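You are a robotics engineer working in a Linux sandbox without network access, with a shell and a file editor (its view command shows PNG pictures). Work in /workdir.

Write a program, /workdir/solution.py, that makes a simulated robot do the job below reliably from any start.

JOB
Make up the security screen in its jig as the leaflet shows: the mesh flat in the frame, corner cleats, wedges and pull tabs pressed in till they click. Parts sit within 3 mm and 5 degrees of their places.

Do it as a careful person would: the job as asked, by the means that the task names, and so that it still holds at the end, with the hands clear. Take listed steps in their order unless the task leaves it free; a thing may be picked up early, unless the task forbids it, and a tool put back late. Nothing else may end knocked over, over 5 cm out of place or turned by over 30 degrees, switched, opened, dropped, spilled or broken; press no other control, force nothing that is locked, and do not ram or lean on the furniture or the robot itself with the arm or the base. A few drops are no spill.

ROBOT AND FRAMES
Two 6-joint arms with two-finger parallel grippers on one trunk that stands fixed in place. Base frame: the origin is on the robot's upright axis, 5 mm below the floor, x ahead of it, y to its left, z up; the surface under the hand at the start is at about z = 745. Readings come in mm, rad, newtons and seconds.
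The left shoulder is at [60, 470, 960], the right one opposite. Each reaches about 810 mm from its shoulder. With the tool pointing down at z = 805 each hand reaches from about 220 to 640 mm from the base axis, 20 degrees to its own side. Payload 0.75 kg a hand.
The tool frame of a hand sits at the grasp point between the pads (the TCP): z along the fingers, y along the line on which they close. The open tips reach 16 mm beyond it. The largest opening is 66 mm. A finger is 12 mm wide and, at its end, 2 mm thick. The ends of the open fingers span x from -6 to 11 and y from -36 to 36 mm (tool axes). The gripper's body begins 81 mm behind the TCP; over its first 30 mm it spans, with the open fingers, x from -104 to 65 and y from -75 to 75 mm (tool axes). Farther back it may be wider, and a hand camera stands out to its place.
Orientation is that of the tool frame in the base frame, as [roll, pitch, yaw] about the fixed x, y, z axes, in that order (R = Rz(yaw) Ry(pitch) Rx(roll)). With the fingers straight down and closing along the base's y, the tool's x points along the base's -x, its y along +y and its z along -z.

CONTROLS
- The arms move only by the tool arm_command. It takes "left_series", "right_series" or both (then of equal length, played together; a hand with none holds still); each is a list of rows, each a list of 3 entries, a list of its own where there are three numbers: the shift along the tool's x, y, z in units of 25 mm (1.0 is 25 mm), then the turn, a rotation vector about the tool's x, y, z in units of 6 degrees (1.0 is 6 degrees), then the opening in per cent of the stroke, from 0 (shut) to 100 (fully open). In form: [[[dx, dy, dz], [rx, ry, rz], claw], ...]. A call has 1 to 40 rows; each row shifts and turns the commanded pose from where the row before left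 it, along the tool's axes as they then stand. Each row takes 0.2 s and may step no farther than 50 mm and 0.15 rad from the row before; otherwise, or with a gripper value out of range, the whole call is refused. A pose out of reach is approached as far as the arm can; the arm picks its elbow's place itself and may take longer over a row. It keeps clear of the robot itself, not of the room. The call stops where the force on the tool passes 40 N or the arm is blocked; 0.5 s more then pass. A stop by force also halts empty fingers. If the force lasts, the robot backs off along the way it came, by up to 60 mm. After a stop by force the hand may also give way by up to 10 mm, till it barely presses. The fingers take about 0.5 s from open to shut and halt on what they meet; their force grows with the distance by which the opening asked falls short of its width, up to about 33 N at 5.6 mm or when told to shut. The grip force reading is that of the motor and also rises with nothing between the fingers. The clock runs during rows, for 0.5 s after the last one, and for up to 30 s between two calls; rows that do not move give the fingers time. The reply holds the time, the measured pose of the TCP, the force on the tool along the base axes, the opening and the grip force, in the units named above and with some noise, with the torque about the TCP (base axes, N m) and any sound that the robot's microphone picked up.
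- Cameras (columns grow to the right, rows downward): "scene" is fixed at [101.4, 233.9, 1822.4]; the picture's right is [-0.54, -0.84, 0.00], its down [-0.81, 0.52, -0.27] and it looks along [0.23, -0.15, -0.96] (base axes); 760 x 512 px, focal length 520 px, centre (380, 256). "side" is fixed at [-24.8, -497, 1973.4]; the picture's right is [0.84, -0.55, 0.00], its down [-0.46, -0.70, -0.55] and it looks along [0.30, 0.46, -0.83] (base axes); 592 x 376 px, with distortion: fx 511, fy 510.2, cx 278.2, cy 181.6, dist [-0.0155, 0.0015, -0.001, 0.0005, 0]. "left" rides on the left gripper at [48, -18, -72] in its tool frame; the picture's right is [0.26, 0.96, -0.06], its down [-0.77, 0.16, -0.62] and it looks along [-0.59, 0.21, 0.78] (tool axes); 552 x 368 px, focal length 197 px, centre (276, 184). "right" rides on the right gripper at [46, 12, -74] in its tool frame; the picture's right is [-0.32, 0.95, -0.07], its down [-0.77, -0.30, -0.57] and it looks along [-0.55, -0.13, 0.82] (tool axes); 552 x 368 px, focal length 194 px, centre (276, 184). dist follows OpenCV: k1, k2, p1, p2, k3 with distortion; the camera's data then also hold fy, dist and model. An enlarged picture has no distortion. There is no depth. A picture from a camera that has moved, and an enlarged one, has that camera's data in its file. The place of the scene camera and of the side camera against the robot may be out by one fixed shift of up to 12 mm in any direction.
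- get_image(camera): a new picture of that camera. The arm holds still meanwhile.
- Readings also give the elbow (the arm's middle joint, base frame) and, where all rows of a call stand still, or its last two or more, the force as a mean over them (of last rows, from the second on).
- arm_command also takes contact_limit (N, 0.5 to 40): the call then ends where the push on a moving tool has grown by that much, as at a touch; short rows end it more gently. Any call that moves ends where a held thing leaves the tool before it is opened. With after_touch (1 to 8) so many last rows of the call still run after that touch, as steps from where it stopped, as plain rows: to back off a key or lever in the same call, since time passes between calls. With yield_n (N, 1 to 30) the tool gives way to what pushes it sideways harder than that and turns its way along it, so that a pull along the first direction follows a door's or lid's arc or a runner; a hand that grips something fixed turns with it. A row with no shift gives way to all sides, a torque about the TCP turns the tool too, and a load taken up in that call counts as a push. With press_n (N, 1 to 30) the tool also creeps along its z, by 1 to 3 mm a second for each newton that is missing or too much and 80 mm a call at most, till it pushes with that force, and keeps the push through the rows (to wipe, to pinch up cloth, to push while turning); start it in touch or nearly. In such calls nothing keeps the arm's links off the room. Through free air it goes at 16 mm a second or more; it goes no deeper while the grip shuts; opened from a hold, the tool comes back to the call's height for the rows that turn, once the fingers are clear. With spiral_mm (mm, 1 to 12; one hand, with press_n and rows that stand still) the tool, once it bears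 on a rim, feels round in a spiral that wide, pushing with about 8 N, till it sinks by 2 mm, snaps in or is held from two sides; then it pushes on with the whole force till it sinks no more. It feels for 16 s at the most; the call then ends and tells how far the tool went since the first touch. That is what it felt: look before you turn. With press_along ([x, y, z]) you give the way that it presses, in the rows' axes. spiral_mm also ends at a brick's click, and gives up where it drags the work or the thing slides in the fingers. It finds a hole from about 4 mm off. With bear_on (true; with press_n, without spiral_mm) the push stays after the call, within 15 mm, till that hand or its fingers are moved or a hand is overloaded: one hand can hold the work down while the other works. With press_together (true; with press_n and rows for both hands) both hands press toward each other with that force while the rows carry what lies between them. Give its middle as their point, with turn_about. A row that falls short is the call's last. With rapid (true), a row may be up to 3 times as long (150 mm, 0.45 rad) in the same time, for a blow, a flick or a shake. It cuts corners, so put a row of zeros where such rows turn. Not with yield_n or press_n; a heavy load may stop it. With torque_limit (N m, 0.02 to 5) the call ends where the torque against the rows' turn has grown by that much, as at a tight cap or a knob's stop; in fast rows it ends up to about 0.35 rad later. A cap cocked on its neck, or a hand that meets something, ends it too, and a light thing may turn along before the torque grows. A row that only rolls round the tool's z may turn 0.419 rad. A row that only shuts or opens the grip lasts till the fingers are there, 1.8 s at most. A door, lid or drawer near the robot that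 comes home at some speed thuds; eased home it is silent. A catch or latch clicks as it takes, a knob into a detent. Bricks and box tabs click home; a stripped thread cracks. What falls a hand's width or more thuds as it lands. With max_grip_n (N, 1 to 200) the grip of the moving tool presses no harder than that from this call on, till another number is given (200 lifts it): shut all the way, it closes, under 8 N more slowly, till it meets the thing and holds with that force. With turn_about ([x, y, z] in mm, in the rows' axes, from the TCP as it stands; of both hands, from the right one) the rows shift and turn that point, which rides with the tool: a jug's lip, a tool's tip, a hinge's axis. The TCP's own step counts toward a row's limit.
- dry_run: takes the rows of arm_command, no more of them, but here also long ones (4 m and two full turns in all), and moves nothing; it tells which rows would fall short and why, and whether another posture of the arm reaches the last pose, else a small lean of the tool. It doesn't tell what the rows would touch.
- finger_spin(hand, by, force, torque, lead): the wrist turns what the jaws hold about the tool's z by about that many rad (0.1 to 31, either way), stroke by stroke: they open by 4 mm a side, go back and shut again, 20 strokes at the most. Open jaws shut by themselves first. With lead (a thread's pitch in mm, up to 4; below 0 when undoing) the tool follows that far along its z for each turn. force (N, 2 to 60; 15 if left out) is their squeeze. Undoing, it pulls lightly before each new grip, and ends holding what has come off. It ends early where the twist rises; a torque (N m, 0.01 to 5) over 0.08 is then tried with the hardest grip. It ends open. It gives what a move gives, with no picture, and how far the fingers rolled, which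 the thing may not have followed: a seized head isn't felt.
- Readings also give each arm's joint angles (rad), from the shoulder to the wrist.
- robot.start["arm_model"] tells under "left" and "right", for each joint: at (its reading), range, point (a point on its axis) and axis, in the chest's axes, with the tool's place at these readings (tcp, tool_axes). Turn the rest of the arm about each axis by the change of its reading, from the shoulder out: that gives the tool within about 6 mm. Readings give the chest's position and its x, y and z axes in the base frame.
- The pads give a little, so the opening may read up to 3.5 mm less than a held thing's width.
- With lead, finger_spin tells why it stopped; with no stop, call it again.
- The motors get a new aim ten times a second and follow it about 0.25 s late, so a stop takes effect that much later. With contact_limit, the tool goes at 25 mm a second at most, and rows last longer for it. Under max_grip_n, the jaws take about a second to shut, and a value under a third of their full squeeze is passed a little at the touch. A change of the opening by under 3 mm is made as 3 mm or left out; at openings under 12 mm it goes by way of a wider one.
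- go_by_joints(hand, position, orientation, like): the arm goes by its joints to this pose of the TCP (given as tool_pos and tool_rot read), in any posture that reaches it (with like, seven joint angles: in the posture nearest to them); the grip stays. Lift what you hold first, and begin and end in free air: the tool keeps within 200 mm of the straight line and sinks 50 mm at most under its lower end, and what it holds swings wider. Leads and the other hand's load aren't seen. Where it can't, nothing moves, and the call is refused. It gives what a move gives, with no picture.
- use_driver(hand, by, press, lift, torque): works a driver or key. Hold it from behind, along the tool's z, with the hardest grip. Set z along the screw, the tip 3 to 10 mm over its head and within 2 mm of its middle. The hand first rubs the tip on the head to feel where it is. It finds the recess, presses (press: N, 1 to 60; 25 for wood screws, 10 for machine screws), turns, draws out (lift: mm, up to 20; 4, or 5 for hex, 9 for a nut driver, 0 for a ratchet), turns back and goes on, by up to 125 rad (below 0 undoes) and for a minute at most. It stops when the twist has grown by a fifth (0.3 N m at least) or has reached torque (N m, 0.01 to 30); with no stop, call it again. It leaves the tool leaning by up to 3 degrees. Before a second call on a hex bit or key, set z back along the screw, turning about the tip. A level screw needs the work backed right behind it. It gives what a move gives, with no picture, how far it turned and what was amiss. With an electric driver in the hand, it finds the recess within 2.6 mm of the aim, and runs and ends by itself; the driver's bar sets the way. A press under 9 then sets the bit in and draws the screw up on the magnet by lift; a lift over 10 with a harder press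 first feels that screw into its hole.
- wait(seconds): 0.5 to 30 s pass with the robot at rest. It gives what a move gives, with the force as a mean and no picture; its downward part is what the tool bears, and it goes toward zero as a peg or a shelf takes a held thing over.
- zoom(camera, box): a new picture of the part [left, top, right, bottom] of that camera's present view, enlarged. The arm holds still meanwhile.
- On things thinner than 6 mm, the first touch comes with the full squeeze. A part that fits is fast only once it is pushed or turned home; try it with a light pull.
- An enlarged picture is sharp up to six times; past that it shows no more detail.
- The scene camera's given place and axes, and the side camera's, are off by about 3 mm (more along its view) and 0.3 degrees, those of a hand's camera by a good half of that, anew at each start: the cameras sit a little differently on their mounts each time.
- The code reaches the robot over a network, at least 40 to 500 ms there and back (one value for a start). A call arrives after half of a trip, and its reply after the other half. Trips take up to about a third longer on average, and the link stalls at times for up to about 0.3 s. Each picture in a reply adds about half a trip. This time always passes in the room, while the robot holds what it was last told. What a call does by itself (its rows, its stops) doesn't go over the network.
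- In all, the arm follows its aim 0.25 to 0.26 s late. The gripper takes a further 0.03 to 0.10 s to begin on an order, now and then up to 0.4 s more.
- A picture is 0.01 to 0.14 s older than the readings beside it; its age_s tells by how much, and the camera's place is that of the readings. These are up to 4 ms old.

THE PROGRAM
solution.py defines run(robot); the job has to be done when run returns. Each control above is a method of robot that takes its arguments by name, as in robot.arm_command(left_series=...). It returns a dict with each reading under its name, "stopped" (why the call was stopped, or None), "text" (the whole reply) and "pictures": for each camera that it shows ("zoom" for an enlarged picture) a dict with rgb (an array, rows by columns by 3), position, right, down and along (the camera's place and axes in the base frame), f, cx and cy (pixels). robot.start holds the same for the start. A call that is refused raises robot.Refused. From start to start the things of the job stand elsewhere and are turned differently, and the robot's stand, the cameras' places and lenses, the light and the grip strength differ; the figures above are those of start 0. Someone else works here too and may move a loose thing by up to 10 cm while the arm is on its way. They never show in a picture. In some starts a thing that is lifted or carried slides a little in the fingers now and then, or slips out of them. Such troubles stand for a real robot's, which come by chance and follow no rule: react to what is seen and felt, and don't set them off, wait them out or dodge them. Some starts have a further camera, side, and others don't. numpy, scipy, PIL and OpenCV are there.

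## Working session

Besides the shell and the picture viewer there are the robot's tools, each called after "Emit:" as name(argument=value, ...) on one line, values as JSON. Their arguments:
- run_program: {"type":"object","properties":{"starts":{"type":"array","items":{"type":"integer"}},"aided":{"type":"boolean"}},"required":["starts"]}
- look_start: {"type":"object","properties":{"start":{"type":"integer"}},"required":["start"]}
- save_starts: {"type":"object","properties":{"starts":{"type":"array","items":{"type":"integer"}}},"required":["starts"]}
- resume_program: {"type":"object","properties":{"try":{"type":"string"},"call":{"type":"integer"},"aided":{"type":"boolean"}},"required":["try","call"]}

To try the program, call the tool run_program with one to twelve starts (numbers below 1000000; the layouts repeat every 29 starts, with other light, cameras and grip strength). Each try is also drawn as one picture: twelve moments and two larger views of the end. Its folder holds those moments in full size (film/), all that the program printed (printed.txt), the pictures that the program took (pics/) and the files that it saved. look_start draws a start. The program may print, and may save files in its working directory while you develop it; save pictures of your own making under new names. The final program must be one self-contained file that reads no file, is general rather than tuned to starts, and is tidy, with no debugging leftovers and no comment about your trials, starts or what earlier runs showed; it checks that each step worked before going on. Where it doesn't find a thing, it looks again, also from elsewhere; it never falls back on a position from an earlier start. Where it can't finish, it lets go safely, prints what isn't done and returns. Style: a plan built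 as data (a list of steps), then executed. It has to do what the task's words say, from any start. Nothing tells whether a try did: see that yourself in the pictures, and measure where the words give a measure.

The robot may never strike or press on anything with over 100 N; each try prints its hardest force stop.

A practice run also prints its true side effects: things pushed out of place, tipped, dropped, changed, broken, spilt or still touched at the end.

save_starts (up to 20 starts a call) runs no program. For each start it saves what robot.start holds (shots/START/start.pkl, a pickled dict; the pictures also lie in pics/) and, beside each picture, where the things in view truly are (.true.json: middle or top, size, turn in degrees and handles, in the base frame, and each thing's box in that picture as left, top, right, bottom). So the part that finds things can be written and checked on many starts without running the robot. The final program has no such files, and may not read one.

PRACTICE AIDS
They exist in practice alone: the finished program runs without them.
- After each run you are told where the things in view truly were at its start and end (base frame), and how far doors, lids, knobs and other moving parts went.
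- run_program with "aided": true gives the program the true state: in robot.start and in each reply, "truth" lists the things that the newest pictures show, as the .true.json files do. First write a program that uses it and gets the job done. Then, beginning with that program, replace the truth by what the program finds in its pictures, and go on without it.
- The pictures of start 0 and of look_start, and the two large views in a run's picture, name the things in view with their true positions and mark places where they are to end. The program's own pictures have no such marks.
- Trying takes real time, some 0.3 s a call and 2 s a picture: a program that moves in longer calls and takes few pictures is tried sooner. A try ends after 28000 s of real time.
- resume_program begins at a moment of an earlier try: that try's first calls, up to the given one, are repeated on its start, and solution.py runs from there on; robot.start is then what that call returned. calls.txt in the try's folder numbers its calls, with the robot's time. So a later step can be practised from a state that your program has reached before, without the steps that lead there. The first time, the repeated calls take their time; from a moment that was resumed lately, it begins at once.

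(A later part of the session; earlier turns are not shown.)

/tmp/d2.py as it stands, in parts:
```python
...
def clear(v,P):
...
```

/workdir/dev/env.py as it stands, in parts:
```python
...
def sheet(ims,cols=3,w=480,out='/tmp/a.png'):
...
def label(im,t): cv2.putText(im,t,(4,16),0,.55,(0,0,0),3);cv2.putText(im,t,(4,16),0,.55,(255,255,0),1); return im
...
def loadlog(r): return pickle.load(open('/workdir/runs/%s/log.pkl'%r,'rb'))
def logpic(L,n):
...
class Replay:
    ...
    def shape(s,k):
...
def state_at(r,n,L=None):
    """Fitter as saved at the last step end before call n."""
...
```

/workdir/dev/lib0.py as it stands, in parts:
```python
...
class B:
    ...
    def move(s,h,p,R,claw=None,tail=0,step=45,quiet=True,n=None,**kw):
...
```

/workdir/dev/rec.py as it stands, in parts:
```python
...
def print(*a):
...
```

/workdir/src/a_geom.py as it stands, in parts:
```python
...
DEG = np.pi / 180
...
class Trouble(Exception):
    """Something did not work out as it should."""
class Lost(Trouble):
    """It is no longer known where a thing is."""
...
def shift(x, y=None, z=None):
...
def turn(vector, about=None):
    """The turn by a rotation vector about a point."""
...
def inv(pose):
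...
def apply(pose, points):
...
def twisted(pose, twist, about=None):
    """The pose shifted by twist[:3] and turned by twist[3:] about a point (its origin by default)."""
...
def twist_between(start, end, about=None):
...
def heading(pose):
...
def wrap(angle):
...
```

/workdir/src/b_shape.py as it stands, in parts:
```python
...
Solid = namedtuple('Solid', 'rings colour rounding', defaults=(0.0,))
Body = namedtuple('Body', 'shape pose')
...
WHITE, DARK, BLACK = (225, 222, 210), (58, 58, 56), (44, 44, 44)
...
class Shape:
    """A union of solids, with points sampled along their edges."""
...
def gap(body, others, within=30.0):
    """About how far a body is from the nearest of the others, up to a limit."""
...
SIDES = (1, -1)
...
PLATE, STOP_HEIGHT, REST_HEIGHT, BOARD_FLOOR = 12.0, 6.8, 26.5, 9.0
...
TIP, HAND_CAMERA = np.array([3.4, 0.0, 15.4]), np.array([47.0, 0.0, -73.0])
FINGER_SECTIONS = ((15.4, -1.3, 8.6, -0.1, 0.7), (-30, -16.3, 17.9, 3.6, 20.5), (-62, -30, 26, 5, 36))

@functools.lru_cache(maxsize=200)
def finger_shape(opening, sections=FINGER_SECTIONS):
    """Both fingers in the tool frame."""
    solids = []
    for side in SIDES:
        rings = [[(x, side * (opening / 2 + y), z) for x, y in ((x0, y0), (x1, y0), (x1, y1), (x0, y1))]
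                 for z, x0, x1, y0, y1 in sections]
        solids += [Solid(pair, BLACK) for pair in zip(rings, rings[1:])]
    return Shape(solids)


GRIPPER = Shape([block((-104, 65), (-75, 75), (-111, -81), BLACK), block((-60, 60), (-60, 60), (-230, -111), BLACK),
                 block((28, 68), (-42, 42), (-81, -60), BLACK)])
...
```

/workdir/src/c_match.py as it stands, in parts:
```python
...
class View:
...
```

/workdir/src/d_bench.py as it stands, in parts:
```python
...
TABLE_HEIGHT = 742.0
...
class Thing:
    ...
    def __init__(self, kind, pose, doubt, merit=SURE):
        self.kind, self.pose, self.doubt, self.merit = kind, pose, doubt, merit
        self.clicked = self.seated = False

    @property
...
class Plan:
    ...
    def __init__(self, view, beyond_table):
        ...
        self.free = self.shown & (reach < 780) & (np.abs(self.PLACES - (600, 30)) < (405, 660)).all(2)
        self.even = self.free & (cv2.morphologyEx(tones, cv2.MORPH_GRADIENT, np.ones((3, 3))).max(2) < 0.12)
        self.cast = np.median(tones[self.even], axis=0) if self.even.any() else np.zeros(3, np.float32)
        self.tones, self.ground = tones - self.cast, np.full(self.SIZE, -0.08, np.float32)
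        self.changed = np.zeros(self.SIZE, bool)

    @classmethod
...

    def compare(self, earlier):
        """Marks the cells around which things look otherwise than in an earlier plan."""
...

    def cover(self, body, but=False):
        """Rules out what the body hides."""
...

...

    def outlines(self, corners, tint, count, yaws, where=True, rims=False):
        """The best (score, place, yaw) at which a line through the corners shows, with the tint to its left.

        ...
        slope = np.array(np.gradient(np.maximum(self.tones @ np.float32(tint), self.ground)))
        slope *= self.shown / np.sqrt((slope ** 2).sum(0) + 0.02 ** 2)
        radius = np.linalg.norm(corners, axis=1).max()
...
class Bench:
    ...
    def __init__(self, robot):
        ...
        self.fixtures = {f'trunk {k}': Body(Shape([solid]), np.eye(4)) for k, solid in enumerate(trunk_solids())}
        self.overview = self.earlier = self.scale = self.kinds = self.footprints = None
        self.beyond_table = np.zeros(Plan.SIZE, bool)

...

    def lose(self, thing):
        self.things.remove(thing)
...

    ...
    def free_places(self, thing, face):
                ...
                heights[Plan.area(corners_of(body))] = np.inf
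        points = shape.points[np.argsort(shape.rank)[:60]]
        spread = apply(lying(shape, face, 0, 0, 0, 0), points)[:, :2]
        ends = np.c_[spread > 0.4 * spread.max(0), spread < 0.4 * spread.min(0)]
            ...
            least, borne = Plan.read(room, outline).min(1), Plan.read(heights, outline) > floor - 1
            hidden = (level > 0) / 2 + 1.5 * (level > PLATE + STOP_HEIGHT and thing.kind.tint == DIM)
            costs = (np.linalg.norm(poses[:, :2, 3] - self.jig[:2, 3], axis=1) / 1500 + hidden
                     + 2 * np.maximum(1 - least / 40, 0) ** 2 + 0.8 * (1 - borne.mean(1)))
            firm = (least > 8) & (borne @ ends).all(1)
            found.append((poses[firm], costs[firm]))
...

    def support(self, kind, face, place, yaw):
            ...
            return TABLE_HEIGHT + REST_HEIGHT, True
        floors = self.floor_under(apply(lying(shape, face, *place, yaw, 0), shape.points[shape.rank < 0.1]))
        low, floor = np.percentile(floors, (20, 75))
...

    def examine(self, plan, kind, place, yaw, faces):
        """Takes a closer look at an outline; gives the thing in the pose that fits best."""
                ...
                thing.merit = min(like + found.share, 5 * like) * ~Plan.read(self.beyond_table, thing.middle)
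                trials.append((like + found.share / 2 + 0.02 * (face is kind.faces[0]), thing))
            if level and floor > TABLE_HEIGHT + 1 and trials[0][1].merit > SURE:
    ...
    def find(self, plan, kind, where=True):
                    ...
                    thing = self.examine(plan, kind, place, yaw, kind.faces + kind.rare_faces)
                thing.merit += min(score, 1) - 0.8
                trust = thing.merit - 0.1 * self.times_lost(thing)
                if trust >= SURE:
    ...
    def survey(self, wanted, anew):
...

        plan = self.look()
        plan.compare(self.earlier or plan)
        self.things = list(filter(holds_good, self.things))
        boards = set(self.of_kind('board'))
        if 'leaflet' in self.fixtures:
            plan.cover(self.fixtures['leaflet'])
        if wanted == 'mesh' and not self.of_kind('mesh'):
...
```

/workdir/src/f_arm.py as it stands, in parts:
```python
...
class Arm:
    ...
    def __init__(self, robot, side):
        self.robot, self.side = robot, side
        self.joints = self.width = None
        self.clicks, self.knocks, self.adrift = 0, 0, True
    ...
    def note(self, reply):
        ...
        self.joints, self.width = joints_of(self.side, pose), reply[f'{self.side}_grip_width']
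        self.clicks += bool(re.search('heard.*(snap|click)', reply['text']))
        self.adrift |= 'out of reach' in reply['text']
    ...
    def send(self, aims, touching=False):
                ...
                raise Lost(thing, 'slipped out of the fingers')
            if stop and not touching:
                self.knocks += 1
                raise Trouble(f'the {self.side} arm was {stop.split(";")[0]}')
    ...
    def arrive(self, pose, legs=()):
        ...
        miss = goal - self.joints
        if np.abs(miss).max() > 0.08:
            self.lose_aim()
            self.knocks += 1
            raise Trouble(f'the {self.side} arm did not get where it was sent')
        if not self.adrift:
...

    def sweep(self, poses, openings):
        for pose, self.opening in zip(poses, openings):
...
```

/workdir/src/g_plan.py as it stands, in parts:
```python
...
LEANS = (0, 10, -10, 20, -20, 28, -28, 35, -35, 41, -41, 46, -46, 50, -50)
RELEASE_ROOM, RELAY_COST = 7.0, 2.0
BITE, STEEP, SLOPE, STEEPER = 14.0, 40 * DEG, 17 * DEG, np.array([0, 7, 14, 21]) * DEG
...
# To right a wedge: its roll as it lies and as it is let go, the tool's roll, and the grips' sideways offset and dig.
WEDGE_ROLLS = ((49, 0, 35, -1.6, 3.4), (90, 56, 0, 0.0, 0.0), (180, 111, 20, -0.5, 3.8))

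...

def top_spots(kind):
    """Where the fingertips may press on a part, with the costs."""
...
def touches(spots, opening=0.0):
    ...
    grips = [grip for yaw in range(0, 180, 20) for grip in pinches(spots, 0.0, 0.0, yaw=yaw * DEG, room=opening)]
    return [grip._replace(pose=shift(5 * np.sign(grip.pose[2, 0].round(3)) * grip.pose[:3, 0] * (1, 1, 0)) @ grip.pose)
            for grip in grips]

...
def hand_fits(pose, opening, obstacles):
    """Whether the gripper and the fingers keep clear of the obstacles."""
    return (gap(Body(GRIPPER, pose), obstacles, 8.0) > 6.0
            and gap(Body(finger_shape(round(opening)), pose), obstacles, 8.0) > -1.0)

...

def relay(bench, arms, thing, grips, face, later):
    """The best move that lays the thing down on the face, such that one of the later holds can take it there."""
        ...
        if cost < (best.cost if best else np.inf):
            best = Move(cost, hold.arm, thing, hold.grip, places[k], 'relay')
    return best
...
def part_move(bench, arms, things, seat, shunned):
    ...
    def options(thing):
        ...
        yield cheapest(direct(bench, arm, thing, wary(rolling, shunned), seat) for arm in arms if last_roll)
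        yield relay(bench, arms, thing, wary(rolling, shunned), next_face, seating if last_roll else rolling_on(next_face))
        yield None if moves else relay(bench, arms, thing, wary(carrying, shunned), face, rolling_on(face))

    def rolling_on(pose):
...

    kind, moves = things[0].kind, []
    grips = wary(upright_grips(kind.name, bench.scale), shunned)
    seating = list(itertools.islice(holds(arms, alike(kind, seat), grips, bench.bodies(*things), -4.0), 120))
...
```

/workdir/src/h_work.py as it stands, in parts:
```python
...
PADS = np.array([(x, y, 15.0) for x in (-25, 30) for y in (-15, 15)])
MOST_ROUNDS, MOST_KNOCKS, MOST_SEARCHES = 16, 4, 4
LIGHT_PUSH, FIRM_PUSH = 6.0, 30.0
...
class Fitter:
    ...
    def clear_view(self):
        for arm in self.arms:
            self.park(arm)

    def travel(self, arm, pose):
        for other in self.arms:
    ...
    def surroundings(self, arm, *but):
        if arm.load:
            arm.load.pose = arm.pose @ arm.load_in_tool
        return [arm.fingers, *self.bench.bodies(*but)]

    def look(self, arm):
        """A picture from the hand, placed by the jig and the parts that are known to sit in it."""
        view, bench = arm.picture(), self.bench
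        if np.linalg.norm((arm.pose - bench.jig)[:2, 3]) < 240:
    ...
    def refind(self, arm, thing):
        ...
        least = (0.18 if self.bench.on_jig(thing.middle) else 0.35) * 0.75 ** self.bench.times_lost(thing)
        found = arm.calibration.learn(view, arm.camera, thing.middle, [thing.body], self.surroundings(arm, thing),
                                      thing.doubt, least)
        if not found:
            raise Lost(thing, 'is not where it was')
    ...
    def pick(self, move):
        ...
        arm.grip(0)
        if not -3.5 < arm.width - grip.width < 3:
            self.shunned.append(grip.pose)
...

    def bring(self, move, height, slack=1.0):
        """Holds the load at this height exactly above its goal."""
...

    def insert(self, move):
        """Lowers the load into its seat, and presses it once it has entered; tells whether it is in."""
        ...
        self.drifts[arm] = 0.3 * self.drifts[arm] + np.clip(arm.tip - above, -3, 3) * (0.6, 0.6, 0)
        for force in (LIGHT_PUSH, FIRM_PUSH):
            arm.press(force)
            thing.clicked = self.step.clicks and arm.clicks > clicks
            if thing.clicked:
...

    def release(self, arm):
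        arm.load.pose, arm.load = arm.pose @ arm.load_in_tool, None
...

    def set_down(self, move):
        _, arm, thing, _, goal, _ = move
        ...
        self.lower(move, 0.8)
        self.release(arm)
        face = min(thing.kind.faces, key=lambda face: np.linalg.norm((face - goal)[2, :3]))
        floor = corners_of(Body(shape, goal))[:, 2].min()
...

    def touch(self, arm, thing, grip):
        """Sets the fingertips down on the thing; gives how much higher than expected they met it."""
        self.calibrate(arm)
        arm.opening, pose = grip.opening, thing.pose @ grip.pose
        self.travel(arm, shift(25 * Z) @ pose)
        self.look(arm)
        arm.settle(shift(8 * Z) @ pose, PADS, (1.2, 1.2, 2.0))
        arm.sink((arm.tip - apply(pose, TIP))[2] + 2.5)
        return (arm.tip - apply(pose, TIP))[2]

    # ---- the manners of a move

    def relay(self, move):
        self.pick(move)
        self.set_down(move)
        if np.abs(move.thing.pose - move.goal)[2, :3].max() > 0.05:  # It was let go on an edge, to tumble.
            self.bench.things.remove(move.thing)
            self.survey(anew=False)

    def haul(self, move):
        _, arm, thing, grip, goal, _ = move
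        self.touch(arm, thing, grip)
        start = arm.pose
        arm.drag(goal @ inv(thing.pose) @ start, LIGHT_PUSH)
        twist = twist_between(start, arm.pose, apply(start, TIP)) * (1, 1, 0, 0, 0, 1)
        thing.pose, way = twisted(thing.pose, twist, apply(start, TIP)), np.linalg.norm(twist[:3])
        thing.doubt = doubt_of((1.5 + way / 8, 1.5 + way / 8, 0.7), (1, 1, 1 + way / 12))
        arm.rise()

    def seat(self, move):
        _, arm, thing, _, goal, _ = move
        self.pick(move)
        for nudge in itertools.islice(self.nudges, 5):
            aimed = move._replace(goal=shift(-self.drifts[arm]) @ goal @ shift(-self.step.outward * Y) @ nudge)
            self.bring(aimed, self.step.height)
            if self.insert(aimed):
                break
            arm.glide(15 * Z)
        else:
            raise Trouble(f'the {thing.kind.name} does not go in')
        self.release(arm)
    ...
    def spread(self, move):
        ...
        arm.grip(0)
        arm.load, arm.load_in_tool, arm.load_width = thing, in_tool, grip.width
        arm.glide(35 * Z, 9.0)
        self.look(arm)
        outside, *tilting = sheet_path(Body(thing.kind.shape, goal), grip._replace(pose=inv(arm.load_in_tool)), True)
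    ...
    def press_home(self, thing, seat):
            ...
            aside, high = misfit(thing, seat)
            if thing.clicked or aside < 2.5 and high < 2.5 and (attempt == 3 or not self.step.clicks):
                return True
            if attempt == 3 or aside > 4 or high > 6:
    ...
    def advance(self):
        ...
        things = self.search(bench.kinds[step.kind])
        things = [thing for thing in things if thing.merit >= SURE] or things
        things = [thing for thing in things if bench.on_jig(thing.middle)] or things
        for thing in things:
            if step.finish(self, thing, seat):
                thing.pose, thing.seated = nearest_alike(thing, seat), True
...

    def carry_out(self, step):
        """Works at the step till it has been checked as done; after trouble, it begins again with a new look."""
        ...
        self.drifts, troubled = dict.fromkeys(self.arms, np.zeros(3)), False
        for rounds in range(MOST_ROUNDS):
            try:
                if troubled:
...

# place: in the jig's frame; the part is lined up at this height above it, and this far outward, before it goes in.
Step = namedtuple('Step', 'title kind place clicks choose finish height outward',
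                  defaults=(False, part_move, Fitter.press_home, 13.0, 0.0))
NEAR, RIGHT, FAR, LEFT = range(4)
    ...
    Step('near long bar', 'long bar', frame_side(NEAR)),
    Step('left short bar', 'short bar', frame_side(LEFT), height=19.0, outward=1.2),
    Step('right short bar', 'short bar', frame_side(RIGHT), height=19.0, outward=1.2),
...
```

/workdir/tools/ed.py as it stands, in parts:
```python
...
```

```bash
cd /workdir && cat > /tmp/e1.py <<'EOF'
exec(open('/workdir/tools/ed.py').read())
# 1
sub('b_shape.py','''GRIPPER = Shape(''','''@functools.lru_cache(maxsize=200)
def jaws_shape(opening):
    """The fingers together with the room between them."""
    rings = [[(x, side * (opening / 2 + y), z) for x, side in ((x0, -1), (x1, -1), (x1, 1), (x0, 1))]
             for z, x0, x1, _, y in FINGER_SECTIONS]
    return Shape([Solid(pair, BLACK) for pair in zip(rings, rings[1:])])


GRIPPER = Shape(''')
sub('g_plan.py','''    """Whether the gripper and the fingers keep clear of the obstacles."""''','''    """Whether the gripper keeps clear of the obstacles, and the fingers can shut without meeting one."""''')
sub('g_plan.py','gap(Body(finger_shape(round(opening)), pose)','gap(Body(jaws_shape(round(opening)), pose)')
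# 3, 4
sub('f_arm.py','self.joints = self.width = None','self.joints = self.width = self.force = None')
sub('f_arm.py','''        self.clicks += bool(''','''        self.force = reply[f'{self.side}_force']
        self.clicks += bool(''')
sub('f_arm.py','''            if stop and not touching:
''','''            if stop and not touching and 'left the tool' not in stop:
''')
sub('f_arm.py','''        if np.abs(miss).max() > 0.08:
            self.lose_aim()
            self.knocks += 1
''','''        if np.abs(miss).max() > 0.08 or self.force[2] > 11:
            self.knocks, self.adrift = self.knocks + 1, True
''')
# 5
sub('f_arm.py','''    def sweep(self''','''    def release(self):
        """Eases off, opens the fingers and lifts them clear."""
        if self.load:
            self.load.pose, self.load = self.pose @ self.load_in_tool, None
        self.opening = max(self.width + 8, 21)
        self.follow(*[(self.joints, self.SLOW)] * 2, touching=True)
        self.rise()

    def sweep(self''')
between('h_work.py','    def release(self, arm):','    def set_down','')
sub('g_plan.py','RELEASE_ROOM, RELAY_COST = 7.0, 2.0','RELAY_COST = 2.0')
# 6
sub('g_plan.py','(180, 111, 20, -0.5, 3.8)','(180, 132, 0, 0.0, 1.5)')
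# 7, 9: the bench
sub('d_bench.py','''        self.clicked = self.seated = False
''','''        self.clicked = self.seated = self.unclear = False
''')
sub('d_bench.py','''        self.even = self.free & (cv2.morphologyEx(tones, cv2.MORPH_GRADIENT, np.ones((3, 3))).max(2) < 0.12)
''','''        self.contrast = cv2.morphologyEx(tones, cv2.MORPH_GRADIENT, np.ones((3, 3))).max(2)
        self.even = self.free & (self.contrast < 0.12)
''')
sub('d_bench.py','''        self.changed = np.zeros(self.SIZE, bool)
''','''        self.change, self.changed, self.murky = np.zeros(self.SIZE, np.float32), *np.zeros((2, *self.SIZE), bool)
''')
between('d_bench.py','    def compare(self','    def cover','''    def compare(self, earlier, murky):
        """Marks where things look otherwise than in an earlier plan.  In murky cells, dark parts show only by that."""
        change = self.tones - earlier.tones
        self.change, self.murky = np.abs(change - cv2.blur(change, (61, 61))).mean(2), murky
        self.changed = cv2.blur(np.float32(self.change > 0.08), (11, 11)) > 0.1

''')
sub('d_bench.py','''        slope *= self.shown /''','''        slope = np.where(self.murky & (tint == DIM), np.gradient(np.clip(self.change, 0.04, 0.2)), slope)
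        slope *= self.shown /''')
sub('d_bench.py','''        self.overview = self.earlier = self.scale''','''        self.overview = self.latest = self.earlier = self.scale''')
sub('d_bench.py','''    def lose(self, thing):''','''    def in_board(self, kind, pose):
        """Whether this is the pose of a wedge that stands in a groove of the board."""
        places = [inv(board.pose) @ pose for board in self.of_kind('board') if 'wedge' in kind.name]
        return any(place[2, 2] > 0.97 and abs(wrap(4 * heading(place))) < 4 * 8 * DEG
                   and np.abs(place[:2, 3]).max() < 80 * self.scale for place in places)

    def lose(self, thing):''')
between('d_bench.py','        floors = self.floor_under(apply(lying(','    def examine','''        pose = lying(shape, face, *place, yaw, 0)
        if self.in_board(kind, pose):
            return TABLE_HEIGHT + BOARD_FLOOR * self.scale, True
        low, floor = np.percentile(self.floor_under(apply(pose, shape.points[shape.rank < 0.1])), (20, 75))
        return floor, floor - low < 1

''')
sub('d_bench.py','pose = lying(shape, face, *place, yaw, 0)\n','pose = lying(shape, face, *place, yaw, TABLE_HEIGHT)\n')
sub('d_bench.py','''        points = shape.points[np.argsort(shape.rank)[:60]]
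''','''        explained = cv2.dilate(np.uint8(work | Plan.area(corners_of(thing.body))), np.ones((13, 13)))
        strange = cv2.dilate(np.uint8(self.latest.contrast > 0.2) * (1 - explained), np.ones((7, 7)))
        points = shape.points[np.argsort(shape.rank)[:60]]
''')
sub('d_bench.py','''            hidden = (level > 0) / 2 + 1.5 * (level > PLATE + STOP_HEIGHT and thing.kind.tint == DIM)
''','''            hidden = (level > 0) * (0.5 + 9 * thing.unclear) + 1.5 * (level > PLATE + STOP_HEIGHT and thing.kind.tint == DIM)
''')
sub('d_bench.py''','''+ 0.8 * (1 - borne.mean(1)))''','''+ 0.8 * (1 - borne.mean(1))
                     + 6 * Plan.read(strange, outline).any(1))''')
sub('d_bench.py','''                trials.append((like + found.share / 2''','''                thing.unclear = kind.tint == DIM and (not level or self.on_jig(thing.middle))
                trials.append((like + found.share / 2''')
sub('d_bench.py','''                thing.merit += min(score, 1) - 0.8
''','''                novelty = (plan.murky & (plan.change > 0.08))[plan.hidden_by(thing.body)].mean()
                thing.merit += min(score, 1) - 0.8 + 0.6 * novelty
''')
between('d_bench.py','    def cover(self','    def outlines','''    def hidden_by(self, body):
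        eye, corners = self.view.pose[:3, 3], corners_of(body)
        return self.area(eye + (corners - eye) * (eye[2] - self.height) / np.maximum(eye[2] - corners[:, 2:], 20))

    def note(self, thing):
        """Takes in a known thing.  Wedges lie on the board, and a dropped part may lie on the mesh or the frame."""
        if thing.kind.name == 'board':
            self.ground[self.area(corners_of(thing.body))] = -0.4
        elif thing.merit >= SURE or thing.seated:
            self.free &= ~self.hidden_by(thing.body) | self.changed & (thing.seated or thing.kind.name == 'mesh')

''')
sub('d_bench.py','''        plan = self.look()
        plan.compare(self.earlier or plan)
''','''        plan = self.latest = self.look()
        plan.compare(self.earlier or plan, Plan.area(corners_of(self.fixtures['jig'])) & (not anew))
''')
sub('d_bench.py',"plan.cover(self.fixtures['leaflet'])","plan.free &= ~plan.hidden_by(self.fixtures['leaflet'])")
# 9: plans
sub('g_plan.py','''def top_spots(kind):''','''def wide_grips(kind, pose):
    """For a part whose lie is unclear: the face that it seems to lie on, and roomy grips at several depths."""
    face = turn(np.arctan2(pose[2, 1], pose[2, 2]) * X)
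    frame = lying(kind.shape, face, 0, 0, 0, 0)
    x, y, z = apply(frame, kind.shape.corners).max(0)
    offsets, width, yaw = ([0], 2 * x, np.pi / 2) if kind.name == 'tab' else (x * np.array((0, 0.25, 0.5, 0.75)), 2 * y, 0)
    spots = [(*spot, cost + spot[2] / 4) for height in (1, 4.5, 8) for *spot, cost in spots_along(offsets, 0, height, 50)]
    return face, [grip._replace(pose=inv(frame) @ grip.pose, cost=grip.cost + 30 / room, dig=-1.5)
                  for room in (24, 13) for grip in pinches(spots, width, z, (0, 12, -12), yaw, room=room)]


def top_spots(kind):''')
sub('g_plan.py','def relay(bench, arms, thing, grips, face, later):',"def relay(bench, arms, thing, grips, face, later, manner='relay'):")
sub('g_plan.py',"places[k], 'relay')","places[k], manner)")
sub('g_plan.py','''next_face, seating if last_roll else rolling_on(next_face))
''','''next_face,
                    *((seating, 'relay') if last_roll else (rolling_on(next_face), 'tumble')))
''')
sub('g_plan.py','''    kind, moves = things[0].kind, []
''','''    def rescue(thing):
        face, wide = wide_grips(kind, thing.pose)
        again = [Hold(grip.cost, arm, grip, None) for arm in arms for grip in sorted(wide, key=COST)[:2]]
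        return relay(bench, arms, thing, wary(wide, shunned), face, again, 'rescue')

    kind, moves = things[0].kind, []
    urgent = cheapest(rescue(thing) for thing in things if thing.unclear)
    if urgent:
        return urgent
''')
# work
sub('h_work.py','MOST_ROUNDS, MOST_KNOCKS, MOST_SEARCHES = 16, 4, 4','MOST_ROUNDS, MOST_KNOCKS, MOST_SEARCHES = 20, 5, 4')
sub('h_work.py','''        found = arm.calibration.learn(view, arm.camera, thing.middle, [thing.body], self.surroundings(arm, thing),
                                      thing.doubt, least)
''','''        seek = functools.partial(arm.calibration.learn, view, arm.camera, thing.middle, [thing.body],
                                 self.surroundings(arm, thing))
        widely = thing.doubt + doubt_of((4, 4, 5), (6, 3, 3), turn(heading(thing.pose) * Z))
        found = seek(thing.doubt, least) or seek(widely, least + 0.12)
''')
between('h_work.py','        if not -3.5 < arm.width','    def bring','''        if not -3.5 < arm.width - grip.width < 2:
            self.shunned.append(grip.pose)
            raise Lost(thing, 'was missed by the fingers')
        offset = twist_between(inv(grip.pose), inv(arm.pose) @ thing.pose, TIP) * (1, 0, 1, 1, 1, 0)
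        arm.lift(thing, twisted(inv(grip.pose), offset, TIP), arm.width)
        # Once lifted, a part turns flat to the pads, except for a wedge that they hold across its corners.
        side = max(np.vstack([arm.load_in_tool[:3, :3].T * way for way in SIDES]), key=lambda axis: axis[1])
        wedged = 'wedge' in thing.kind.name and arm.width > grip.width - 0.35
        if side[1] > 0.9 and (not wedged or self.bench.in_board(thing.kind, thing.pose)):
            arm.load_in_tool, side, wedged = turn(np.cross(side, Y), TIP - 3 * Z) @ arm.load_in_tool, Y, False
        self.watch_load(arm, 4.0, 1 + 20 * abs(side[2]))
        if wedged and move.manner == 'seat' and len(self.shunned) < 4:
            raise Trouble(f'the {thing.kind.name} sits askew in the fingers')

''')
sub('f_arm.py','''    def release(self):''','''    def lift(self, thing, in_tool, width):
        self.load, self.load_in_tool, self.load_width = thing, in_tool, width
        self.glide(35 * Z, 9.0)

    def release(self):''')
sub('h_work.py','''        arm.load, arm.load_in_tool, arm.load_width = thing, in_tool, grip.width
        arm.glide(35 * Z, 9.0)
''','''        arm.lift(thing, in_tool, grip.width)
''')
between('h_work.py','    def insert(self, move):','        for force in (LIGHT','''    def enter(self, move, nudge):
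        """Lowers the load into the mouth of its seat, allowing for how the arm has drifted in doing so before."""
        arm, entry = move.arm, self.step.entry
        aimed = move._replace(goal=shift(-self.drifts[arm]) @ move.goal @ nudge @ shift(entry))
        self.bring(aimed, self.step.height)
        above = arm.tip
        self.lower(aimed)
        self.drifts[arm] = 0.3 * self.drifts[arm] + np.clip(arm.tip - above, -3, 3) * (0.6, 0.6, 0)
        if any(entry):
            arm.drag(attitude(move) @ nudge @ inv(arm.load_in_tool), LIGHT_PUSH)

    def push_in(self, move):
        """Presses the load into its seat, firmly only if it has entered; tells whether it is in."""
        _, arm, thing, grip, goal, _ = move
''')
sub('h_work.py','thing.clicked = self.step.clicks and arm.clicks > clicks','thing.clicked = self.step.clicks and arm.clicks > 0')
sub('h_work.py','''        self.pick(move)
        for nudge in itertools.islice(self.nudges, 5):
            aimed = move._replace(goal=shift(-self.drifts[arm]) @ goal @ shift(-self.step.outward * Y) @ nudge)
            self.bring(aimed, self.step.height)
            if self.insert(aimed):
''','''        self.pick(move)
        arm.clicks = 0
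        for nudge in itertools.islice(self.nudges, 5):
            self.enter(move, nudge)
            if self.push_in(move):
''')
sub('h_work.py','''        self.release(arm)
        thing.doubt = doubt_of(1.5,''','''        arm.release()
        thing.doubt = doubt_of(1.5,''')
sub('h_work.py','''        self.release(arm)
        face = min''','''        arm.release()
        face = min''')
between('h_work.py','    def touch(self, arm','    def haul','''    def touch(self, arm, thing, grip):
        """Sets the fingertips down at the thing; gives how much higher than planned they come to rest."""
        self.calibrate(arm)
        arm.opening, pose = grip.opening, thing.pose @ grip.pose
        self.travel(arm, shift((grip.depth + 25) * Z) @ pose)
        self.look(arm)
        arm.settle(shift((grip.depth + 8) * Z) @ pose, PADS, (1.2, 1.2, 2.0))
        arm.sink((arm.tip - apply(pose, TIP))[2] + grip.dig)
        return (arm.tip - apply(pose, TIP))[2]

    def look_anew_for(self, thing):
        self.bench.things.remove(thing)
        self.survey(anew=False)

    # ---- the manners of a move

    def relay(self, move):
        self.pick(move)
        self.set_down(move)

    def tumble(self, move):
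        """Sets a wedge down on an edge and tips it over onto its next face."""
        _, arm, thing, _, goal, _ = move
        self.pick(move)
        self.bring(move, 6.0, 3.0)
        self.lower(move, 0.8)
        arm.load = None
        arm.grip(arm.width + 3.5)
        arm.glide(22 * np.cross(Z, goal[:3, 0]), 3.0)
        arm.release()
        self.look_anew_for(thing)

    def rescue(self, move):
        """Takes a part as it happens to lie, and lays it where it is plain to see."""
        _, arm, thing, grip, goal, _ = move
        if not self.bench.on_jig(thing.middle):
            with contextlib.suppress(Lost):
                self.inspect(arm, copy.copy(thing))
        self.touch(arm, thing, grip)
        arm.grip(0)
        if arm.width < 4:
            raise Lost(thing, 'was missed by the fingers')
        arm.lift(thing, inv(arm.pose) @ thing.pose, 7.0)
        self.travel(arm, shift(22 * Z) @ goal @ grip.pose)
        self.lower(move)
        arm.grip(grip.opening)
        arm.release()
        self.look_anew_for(thing)

''')
sub('g_plan.py','''    return [grip._replace(pose=shift(5 * np.sign(grip.pose[2, 0].round(3)) * grip.pose[:3, 0] * (1, 1, 0)) @ grip.pose)
            for grip in grips]''','''    return [grip._replace(pose=shift(5 * np.sign(grip.pose[2, 0].round(3)) * grip.pose[:3, 0] * (1, 1, 0)) @ grip.pose,
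                          dig=2.5) for grip in grips]''')
sub('h_work.py','''            if thing.clicked or aside < 2.5 and high < 2.5 and (attempt == 3 or not self.step.clicks):
''','''            heard = any(arm.clicks for arm in self.arms)
            if thing.clicked or aside < 2.5 and high < 2.5 and (heard or not self.step.clicks):
''')
between('h_work.py','''            if arm.load:
                corners =''','    def carry_out','''            if arm.load:
                corners = corners_of(Body(arm.load.kind.shape, arm.pose @ arm.load_in_tool))
                arm.sink(max((corners[:, 2] - self.bench.floor_under(corners, arm.load)).min(), 1))
                self.bench.lose(arm.load)
            arm.release()

''')
sub('h_work.py','''        for rounds in range(MOST_ROUNDS):
''','''        for arm in self.arms:
            arm.clicks = arm.knocks = 0
        for rounds in range(MOST_ROUNDS):
''')
sub('h_work.py','''# place: in the jig's frame; the part is lined up at this height above it, and this far outward, before it goes in.
Step = namedtuple('Step', 'title kind place clicks choose finish height outward',
                  defaults=(False, part_move, Fitter.press_home, 13.0, 0.0))''','''# place: in the jig's frame; entry: the offset from it at which the part is lowered, from this height, to be slid home.
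Step = namedtuple('Step', 'title kind place clicks choose finish height entry',
                  defaults=(False, part_move, Fitter.press_home, 13.0, (0, 0, 0)))''')
s=open('/workdir/src/h_work.py').read().replace('height=19.0, outward=1.2','entry=(0, -4, 6)'); open('/workdir/src/h_work.py','w').write(s)
EOF
cp -r src /tmp/src_022 && python3 /tmp/e1.py && sed -n '/def free_hands/,/^# ------/p' src/h_work.py && cat src/e_kin.py | sed -n '/^class Calibration/,$p' && cat dev/t_plan.py
```

```text
    def free_hands(self):
        """Lays down what the hands hold, and lifts them clear."""
        for arm in set(self.arms) - self.parked:
            with contextlib.suppress(Trouble):
                if arm.load:
                    arm.glide(20 * Z)
                    self.set_down(put_aside(self.bench, self.move))
            if arm.load:
                corners = corners_of(Body(arm.load.kind.shape, arm.pose @ arm.load_in_tool))
                arm.sink(max((corners[:, 2] - self.bench.floor_under(corners, arm.load)).min(), 1))
                self.bench.lose(arm.load)
            arm.release()

    def carry_out(self, step):
        """Works at the step till it has been checked as done; after trouble, it begins again with a new look."""
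        self.step, self.move, self.shunned, self.nudges = step, None, [], itertools.cycle(NUDGES)
        self.drifts, troubled = dict.fromkeys(self.arms, np.zeros(3)), False
        for arm in self.arms:
            arm.clicks = arm.knocks = 0
        for rounds in range(MOST_ROUNDS):
            try:
                if troubled:
                    self.free_hands()
                if troubled or not rounds:
                    self.survey(anew=not rounds)
                troubled = False
                if self.advance():
                    return
            except Trouble as trouble:
                print(f'{step.title}: {trouble}')
                troubled = True
                if isinstance(trouble, Lost):
                    self.bench.lose(trouble.thing)
                if self.move:
                    self.shunned.append(self.move.grip.pose)
            if sum(arm.knocks for arm in self.arms) >= MOST_KNOCKS:
                raise Trouble('the arms keep meeting something')
            if self.bench.vain_searches[step.kind] >= MOST_SEARCHES:
                break
        raise Trouble('it has not worked after many attempts')


# ---------------------------------------------------------------- the plan
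class Calibration:
    """Where the tool and its camera truly are for given joint readings; it learns from each picture."""
    OFFSETS, SAG, BASE, SCALE, CAMERA = slice(0, 6), slice(6, 10), slice(10, 16), 16, slice(17, 23)
    DOUBTS = np.r_[0.012, 0.012, 0.012, 0.04, 0.04, 0.05, 0.005, 0.005, 0.012, 0.005,
                   [8.0] * 3, [0.005] * 3, 0.006, [1.6] * 3, [0.003] * 3]
    ANCHOR = np.array([480.0, 0.0, 760.0])

    def __init__(self, side, mount):
        self.side, self.mount = side, mount
        self.values, self.covariance = np.zeros_like(self.DOUBTS), np.diag(self.DOUBTS ** 2)
        self.last_place = self.ANCHOR

    def errors(self, joints, values):
        """True joint angles less their readings."""
        _, shoulder, elbow, roll, pitch, _ = np.moveaxis(joints, -1, 0)
        fore = np.sin(shoulder + elbow)
        loads = (np.sin(shoulder + CRANK), fore, -fore * np.sin(roll) * np.sin(pitch),
                 fore * np.cos(roll) * np.cos(pitch) + np.cos(shoulder + elbow) * np.sin(pitch))
        errors = np.zeros_like(joints) + values[self.OFFSETS]
        errors[..., 1:5] += np.stack(loads, -1) * values[self.SAG]
        return errors

    def base(self, values):
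        return twisted(np.eye(4), values[self.BASE], self.ANCHOR)

    def in_world(self, pose, values):
        return self.base(values) @ shift((pose[:3, 3] - self.ANCHOR) * values[self.SCALE]) @ pose

    def tool(self, joints):
        return self.in_world(chain(self.side, joints + self.errors(joints, self.values))[0], self.values)

    def camera_in_tool(self, values):
        return twisted(self.mount, values[self.CAMERA])

    def camera(self, joints, values):
        tool = chain(self.side, joints + self.errors(joints, values))[0]
        return self.in_world(tool @ self.camera_in_tool(values), values)

    def joints(self, poses):
        """The readings at which the tool truly has these poses."""
        poses = inv(self.base(self.values)) @ poses
        poses[..., :3, 3] = self.ANCHOR + (poses[..., :3, 3] - self.ANCHOR) / (1 + self.values[self.SCALE])
        true = joints_of(self.side, poses)
        return true - self.errors(true - self.values[self.OFFSETS], self.values)

    def rates(self, camera, pivot):
        """The twist of a camera pose, given as a function of the values, for a change of each value."""
        pose, steps = camera(self.values), np.diag(self.DOUBTS * 0.01)
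        return np.array([twist_between(pose, camera(self.values + step), pivot) / step.sum() for step in steps]).T

    def wander(self, place):
        """The scene camera's map is not quite true to scale, so it holds less well far from the last look."""
        self.covariance[self.BASE, self.BASE] += doubt_of(0.003 * np.linalg.norm(place - self.last_place), 0)
        self.last_place = place

    def learn(self, view, camera, pivot, landmarks, others, play=doubt_of(0.25, 0.08), least=0.45):
        """Corrects the values and the view's pose by where the landmarks show, given the play that they have.

        The match that is returned holds the motion that remains for the landmarks; it is None if they don't show.
        """
        rates = self.rates(camera, pivot)
        doubt = 2 * rates @ self.covariance @ rates.T + play + doubt_of(0.7, 0.25)
        before = view.pose = camera(self.values)
        found = match([(view, others)], landmarks, pivot, doubt)
        if found.share < least or found.count < 15:
            return None
        seen = -twist_between(np.eye(4), found.motion, pivot)
        damping = np.linalg.inv(np.eye(6) + 0.2 * found.information @ play) * 0.2
        pull = damping @ (found.information + np.linalg.inv(doubt)) @ seen
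        self.covariance = np.linalg.inv(np.linalg.inv(self.covariance) + rates.T @ damping @ found.information @ rates)
        self.values = self.values + self.covariance @ rates.T @ pull
        view.pose = camera(self.values)
        return found._replace(motion=view.pose @ inv(before) @ found.motion)


exec(open('/workdir/dev/env.py').read())
class R: pass
for i in map(int,sys.argv[1:]):
    b=loadbench(i); r=R(); r.start=pickle.load(open('/workdir/shots/%d/start.pkl'%i,'rb')); f=Fitter(r); f.bench=b; out=[]; t0=time.time()
    for st in PLAN:
        kind=st.kind; seat=b.jig@shift((b.scale-1)*st.place[:3,3])@st.place; T=[t for t in b.of_kind(kind) if not t.seated]; txt=''.join(w[0] for w in kind.split()).upper()+':'
        for hop in range(6):
            if not T: break
            mv=st.choose(b,f.arms,[t for t in T if b.on_jig(t.middle)] or T,seat,[])
            if not mv: txt+='XXX'; T[0].pose=seat; T[0].seated=True; break
            txt+=mv.arm.side[0]+{'haul':'~','relay':'^' if b.on_jig(Thing(mv.thing.kind,mv.goal,0).middle) else '_'}.get(mv.manner,'')+('%.0f'%mv.cost if mv.cost>2.5 and mv.manner in('seat','spread') else ''); mv.thing.pose=mv.goal
            if mv.manner in('seat','spread'): mv.thing.seated=True; break
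            face=min(mv.thing.kind.faces,key=lambda face:np.linalg.norm((face-mv.goal)[2,:3]))
            mv.thing.pose=lying(mv.thing.kind.shape,face,*mv.thing.middle[:2],heading(mv.goal),corners_of(mv.thing.body)[:,2].min())
        out.append(txt)
    print(i,' '.join(out),'%.0fs'%(time.time()-t0),flush=True)
```

```bash
cd /workdir && cat > /tmp/e2.py <<'EOF'
exec(open('/workdir/tools/ed.py').read())
sub('f_arm.py','self.opening = max(self.width + 8, 21)','self.opening = max(self.width + 8, 21 * (self.width > 3))')
sub('h_work.py','''        if not self.bench.on_jig(thing.middle):
            with contextlib.suppress(Lost):
                self.inspect(arm, copy.copy(thing))
''','''        seen = copy.copy(thing)
        if not self.bench.on_jig(thing.middle):
            with contextlib.suppress(Lost):
                self.inspect(arm, seen)
        thing.pose = shift(seen.middle - thing.middle) @ thing.pose
''')
sub('h_work.py','''        things = [thing for thing in things if thing.merit >= SURE] or things
        things = [thing for thing in things if bench.on_jig(thing.middle)] or things
''','''        things = [thing for thing in things if bench.on_jig(thing.middle)] or things
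        things = [thing for thing in things if thing.merit >= SURE] or things
''')
EOF
python3 /tmp/e2.py; cat > dev/t_change.py <<'EOF'
exec(open('/workdir/dev/env.py').read())
for r in sorted(glob.glob('/workdir/runs/%s_*'%sys.argv[1])):
    r=os.path.basename(r); L=loadlog(r); first=None; n=0; kind=None; cnt=0
    for l in L:
        if l[0]=='note' and l[1].startswith('STEP'): first=None; kind=PLAN[int(l[1].split()[1])].kind; cnt=0
        if l[0]=='call' and l[2]=='get_image' and l[3]['camera']=='scene' and kind in('long wedge','short wedge','tab'):
            n=l[1]
            if first is None: first=n; continue
            cnt+=1
            if cnt>2: continue
            b=state_at(r,n,L).bench; P=[Plan(View(logpic(L,k)),b.beyond_table) for k in (first,n)]; p=P[1]; p.compare(P[0],Plan.area(corners_of(b.fixtures['jig'])))
            for t in b.things:
                if t.seated: p.note(t)
            K=b.kinds[kind]; S=[t.middle for t in b.of_kind(kind) if t.seated]
            T=[x for x in l[4]['truth'] if kind.split()[-1] in x['name'] and 'board' not in x['name'] and b.on_jig(x['centre']) and all(np.linalg.norm(x['centre']-t.middle)>12 for t in b.things if t.seated and t.kind.tint==DIM and t.kind.name!='mesh')]
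            O=p.outlines(K.outline,K.tint,3,(0,np.pi),p.murky,True)
            print(r[9:],n,kind[:7],[(x['tilt']) for x in T],' '.join('%.2f/d%d/n%.2f'%(s,min([np.linalg.norm(p.lifted(pl,x['centre'][2])-x['centre'][:2]) for x in T]+[999]),(p.change>.08)[p.hidden_by(Body(K.shape,lying(K.shape,K.faces[0],*pl,yaw,TABLE_HEIGHT)))].mean()) for s,pl,yaw in O if s>.4))
EOF
python3 dev/t_change.py 022
```

```text
0 1095 long we [4] 0.51/d128/n0.00 0.50/d32/n0.06 0.47/d22/n0.06
0 1148 short w [4, 168] 0.86/d20/n0.74 0.75/d21/n0.76 0.71/d9/n0.68
10 513 long we [] 0.46/d999/n0.04 0.44/d999/n0.00
10 545 long we [] 0.41/d999/n0.00 0.41/d999/n0.02
10 733 long we [123] 0.42/d184/n0.00
10 861 long we [49, 128] 0.72/d5/n0.93 0.69/d29/n0.45 0.68/d25/n0.73
12 478 long we [] 0.73/d999/n0.34 0.72/d999/n0.45 0.72/d999/n0.56
12 785 short w [2] 0.57/d143/n0.01 0.47/d142/n0.16 0.46/d136/n0.24
12 845 short w [2, 0] 0.51/d59/n0.15 0.47/d51/n0.06 0.47/d73/n0.29
12 866 short w [2, 0] 0.52/d61/n0.19 0.45/d51/n0.06 0.44/d75/n0.33
2 633 long we [0] 0.60/d172/n0.24 0.58/d103/n0.24 0.58/d130/n0.11
2 727 short w [0, 0, 8] 0.88/d10/n0.81 0.61/d61/n0.33 0.60/d58/n0.52
2 799 short w [0, 0, 8] 0.90/d16/n0.80 0.72/d65/n0.31 0.71/d9/n0.49
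5 599 long we [0] 0.95/d1/n0.82 0.73/d53/n0.53 0.72/d67/n0.58
5 669 long we [49] 
5 676 long we [49] 
5 810 short w [49] 0.68/d47/n0.50 0.68/d38/n0.39 0.67/d160/n0.37
5 873 short w [49] 0.74/d33/n0.38 0.74/d56/n0.38 0.73/d48/n0.46
6 955 short w [] 0.60/d999/n0.38 0.56/d999/n0.39 0.52/d999/n0.33
6 1017 short w [] 0.58/d999/n0.39 0.52/d999/n0.43 0.46/d999/n0.39
6 1040 short w [] 0.60/d999/n0.41 0.57/d999/n0.37 0.44/d999/n0.39
6 1213 tab [] 
6 1229 tab [] 
7 562 long we [] 0.76/d999/n0.77 0.68/d999/n0.72 0.67/d999/n0.50
7 579 long we [] 0.76/d999/n0.77 0.69/d999/n0.72 0.67/d999/n0.51
7 814 tab [] 0.46/d999/n0.51 0.42/d999/n0.40 0.40/d999/n0.27
7 827 tab [] 0.46/d999/n0.51 0.42/d999/n0.21 0.41/d999/n0.52
7 976 tab [] 
7 983 tab [] 
8 754 long we [] 0.75/d999/n0.40 0.74/d999/n0.30 0.73/d999/n0.29
8 808 short w [0] 0.76/d137/n0.72 0.72/d135/n0.52 0.68/d125/n0.79
8 947 short w [0, 0, 54] 0.88/d9/n0.90 0.81/d67/n0.75 0.78/d59/n0.43
8 1127 short w [0, 0, 56] 
8 1149 short w [0, 0, 56] 
```

```bash
cd /workdir && cat > /tmp/e3.py <<'EOF'
exec(open('/workdir/tools/ed.py').read())
sub('d_bench.py','change = self.tones - earlier.tones','change = cv2.GaussianBlur(self.tones - earlier.tones, (0, 0), 1.2)')
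EOF
python3 /tmp/e3.py; python3 dev/t_change.py 022 | grep '/d' | cut -c1-60
cat > /tmp/v.py <<'EOF'
exec(open('/workdir/dev/env.py').read())
ims=[]
for r,n in((7,562),(8,808),(12,478),(5,810),(10,861),(8,754)):
    L=loadlog('022_start%d'%r); first=None
    for l in L:
        if l[0]=='note' and l[1].startswith('STEP'): first=None
        if l[0]=='call' and l[2]=='get_image' and l[3]['camera']=='scene':
            if first is None: first=l[1]
            if l[1]==n: break
    b=state_at('',n,L).bench; P=[Plan(View(logpic(L,k)),b.beyond_table) for k in (first,n)]; p=P[1]; p.compare(P[0],0)
    i,j=Plan.cells(b.jig[:3,3]); ims.append(label(cv2.resize(np.dstack([np.uint8(np.clip(p.change[i-60:i+60,j-70:j+70]*800,0,255))]*3),(280,240)),'%d %d'%(r,n)))
sheet(ims,3,280)
EOF
python3 /tmp/v.py
```

```text
0 1095 long we [4] 0.51/d128/n0.00 0.45/d167/n0.00 0.43/d213
0 1148 short w [4, 168] 0.84/d15/n0.69 0.74/d19/n0.56 0.67/d
10 513 long we [] 0.46/d999/n0.06 0.44/d999/n0.00
10 545 long we [] 0.41/d999/n0.00 0.41/d999/n0.02
10 733 long we [123] 0.42/d184/n0.00
10 861 long we [49, 128] 0.64/d100/n0.39 0.62/d48/n0.49 0.62
12 478 long we [] 0.74/d999/n0.40 0.72/d999/n0.67 0.71/d999/
12 785 short w [2] 0.52/d143/n0.01 0.45/d141/n0.20 0.44/d140
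12 845 short w [2, 0] 0.47/d63/n0.22 0.45/d50/n0.05 0.45/d82
12 866 short w [2, 0] 0.49/d61/n0.19 0.43/d51/n0.06 0.43/d80
2 633 long we [0] 0.59/d172/n0.22 0.53/d174/n0.26 0.49/d107/
2 727 short w [0, 0, 8] 0.92/d10/n0.76 0.64/d32/n0.29 0.61/d
2 799 short w [0, 0, 8] 0.82/d8/n0.74 0.66/d56/n0.40 0.65/d2
5 599 long we [0] 0.88/d4/n0.80 0.72/d12/n0.73 0.68/d53/n0.5
5 810 short w [49] 0.75/d50/n0.43 0.71/d47/n0.47 0.67/d160/n
5 873 short w [49] 0.77/d43/n0.43 0.71/d34/n0.53 0.70/d160/n
6 955 short w [] 0.57/d999/n0.36 0.53/d999/n0.37 0.51/d999/n
6 1017 short w [] 0.57/d999/n0.35 0.51/d999/n0.43 0.46/d999/
6 1040 short w [] 0.60/d999/n0.40 0.57/d999/n0.34 0.45/d999/
7 562 long we [] 0.76/d999/n0.76 0.68/d999/n0.71 0.67/d999/n
7 579 long we [] 0.76/d999/n0.75 0.69/d999/n0.70 0.68/d999/n
7 814 tab [] 0.48/d999/n0.53 0.43/d999/n0.41 0.40/d999/n0.15
7 827 tab [] 0.48/d999/n0.52 0.43/d999/n0.55 0.41/d999/n0.31
8 754 long we [] 0.66/d999/n0.32 0.65/d999/n0.21 0.65/d999/n
8 808 short w [0] 0.74/d137/n0.68 0.71/d135/n0.53 0.69/d125/
8 947 short w [0, 0, 54] 0.73/d69/n0.84 0.72/d34/n0.78 0.70/
```

View /tmp/a.png

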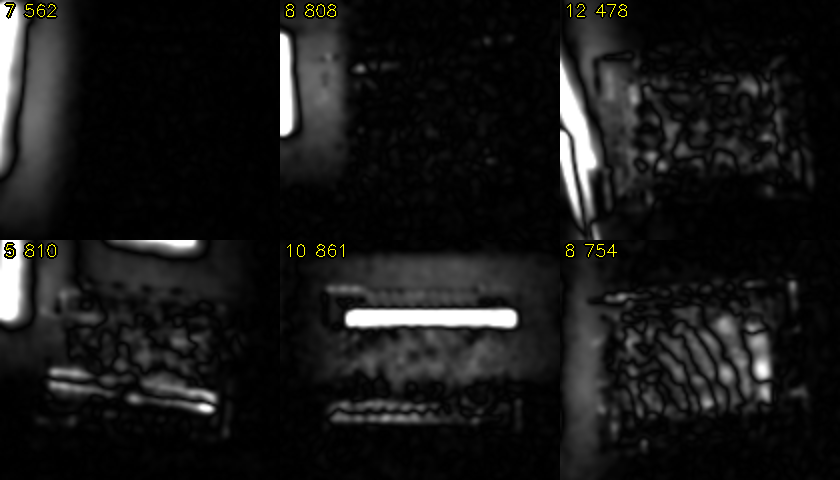

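```bash
cd /workdir && cat > /tmp/e3.py <<'EOF'
exec(open('/workdir/tools/ed.py').read())
between('d_bench.py','        change = cv2.GaussianBlur(self.tones - earlier','        self.changed =','''        change = self.tones - earlier.tones
        change -= np.median(change[self.free], axis=0)
        self.change, self.murky = np.abs(change - cv2.blur(np.clip(change, -0.05, 0.05), (61, 61))).mean(2), murky
''')
sub('d_bench.py','np.gradient(np.clip(self.change, 0.04, 0.2))','np.gradient(np.maximum(self.change, 0.05))')
EOF
python3 /tmp/e3.py; python3 dev/t_change.py 022 | grep '/d' | cut -c1-60
```

```text
0 1095 long we [4] 0.51/d128/n0.00 0.47/d35/n0.06 0.47/d22/n
0 1148 short w [4, 168] 0.89/d16/n0.80 0.66/d57/n0.33 0.65/d
10 513 long we [] 0.46/d999/n0.05 0.44/d999/n0.01
10 545 long we [] 0.41/d999/n0.00 0.41/d999/n0.02
10 733 long we [123] 0.42/d184/n0.00
10 861 long we [49, 128] 1.14/d7/n0.93 0.89/d84/n0.61 0.88/d
12 478 long we [] 0.73/d999/n0.64 0.73/d999/n0.70 0.68/d999/
2 633 long we [0] 0.54/d105/n0.20 0.54/d126/n0.10 0.53/d159/
2 727 short w [0, 0, 8] 0.96/d8/n0.83 0.63/d60/n0.53 0.63/d2
2 799 short w [0, 0, 8] 0.96/d8/n0.81 0.69/d37/n0.55 0.68/d3
5 599 long we [0] 0.96/d1/n0.88 0.74/d53/n0.61 0.73/d33/n0.6
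5 810 short w [49] 0.65/d52/n0.49 0.65/d37/n0.46 0.65/d79/n0
5 873 short w [49] 0.75/d33/n0.48 0.72/d56/n0.38 0.72/d48/n0
6 955 short w [] 0.58/d999/n0.51 0.58/d999/n0.45 0.49/d999/n
6 1017 short w [] 0.58/d999/n0.41 0.52/d999/n0.46 0.49/d999/
6 1040 short w [] 0.60/d999/n0.42 0.57/d999/n0.39 0.44/d999/
7 562 long we [] 0.67/d999/n0.48 0.65/d999/n0.50 0.64/d999/n
7 579 long we [] 0.67/d999/n0.48 0.66/d999/n0.49 0.64/d999/n
7 814 tab [] 0.47/d999/n0.52
7 827 tab [] 0.47/d999/n0.52
8 754 long we [] 0.71/d999/n0.38 0.71/d999/n0.30 0.71/d999/n
8 808 short w [0] 0.67/d135/n0.39 0.65/d140/n0.49 0.64/d137/
8 947 short w [0, 0, 54] 1.17/d11/n1.00 0.86/d26/n0.77 0.84/
```

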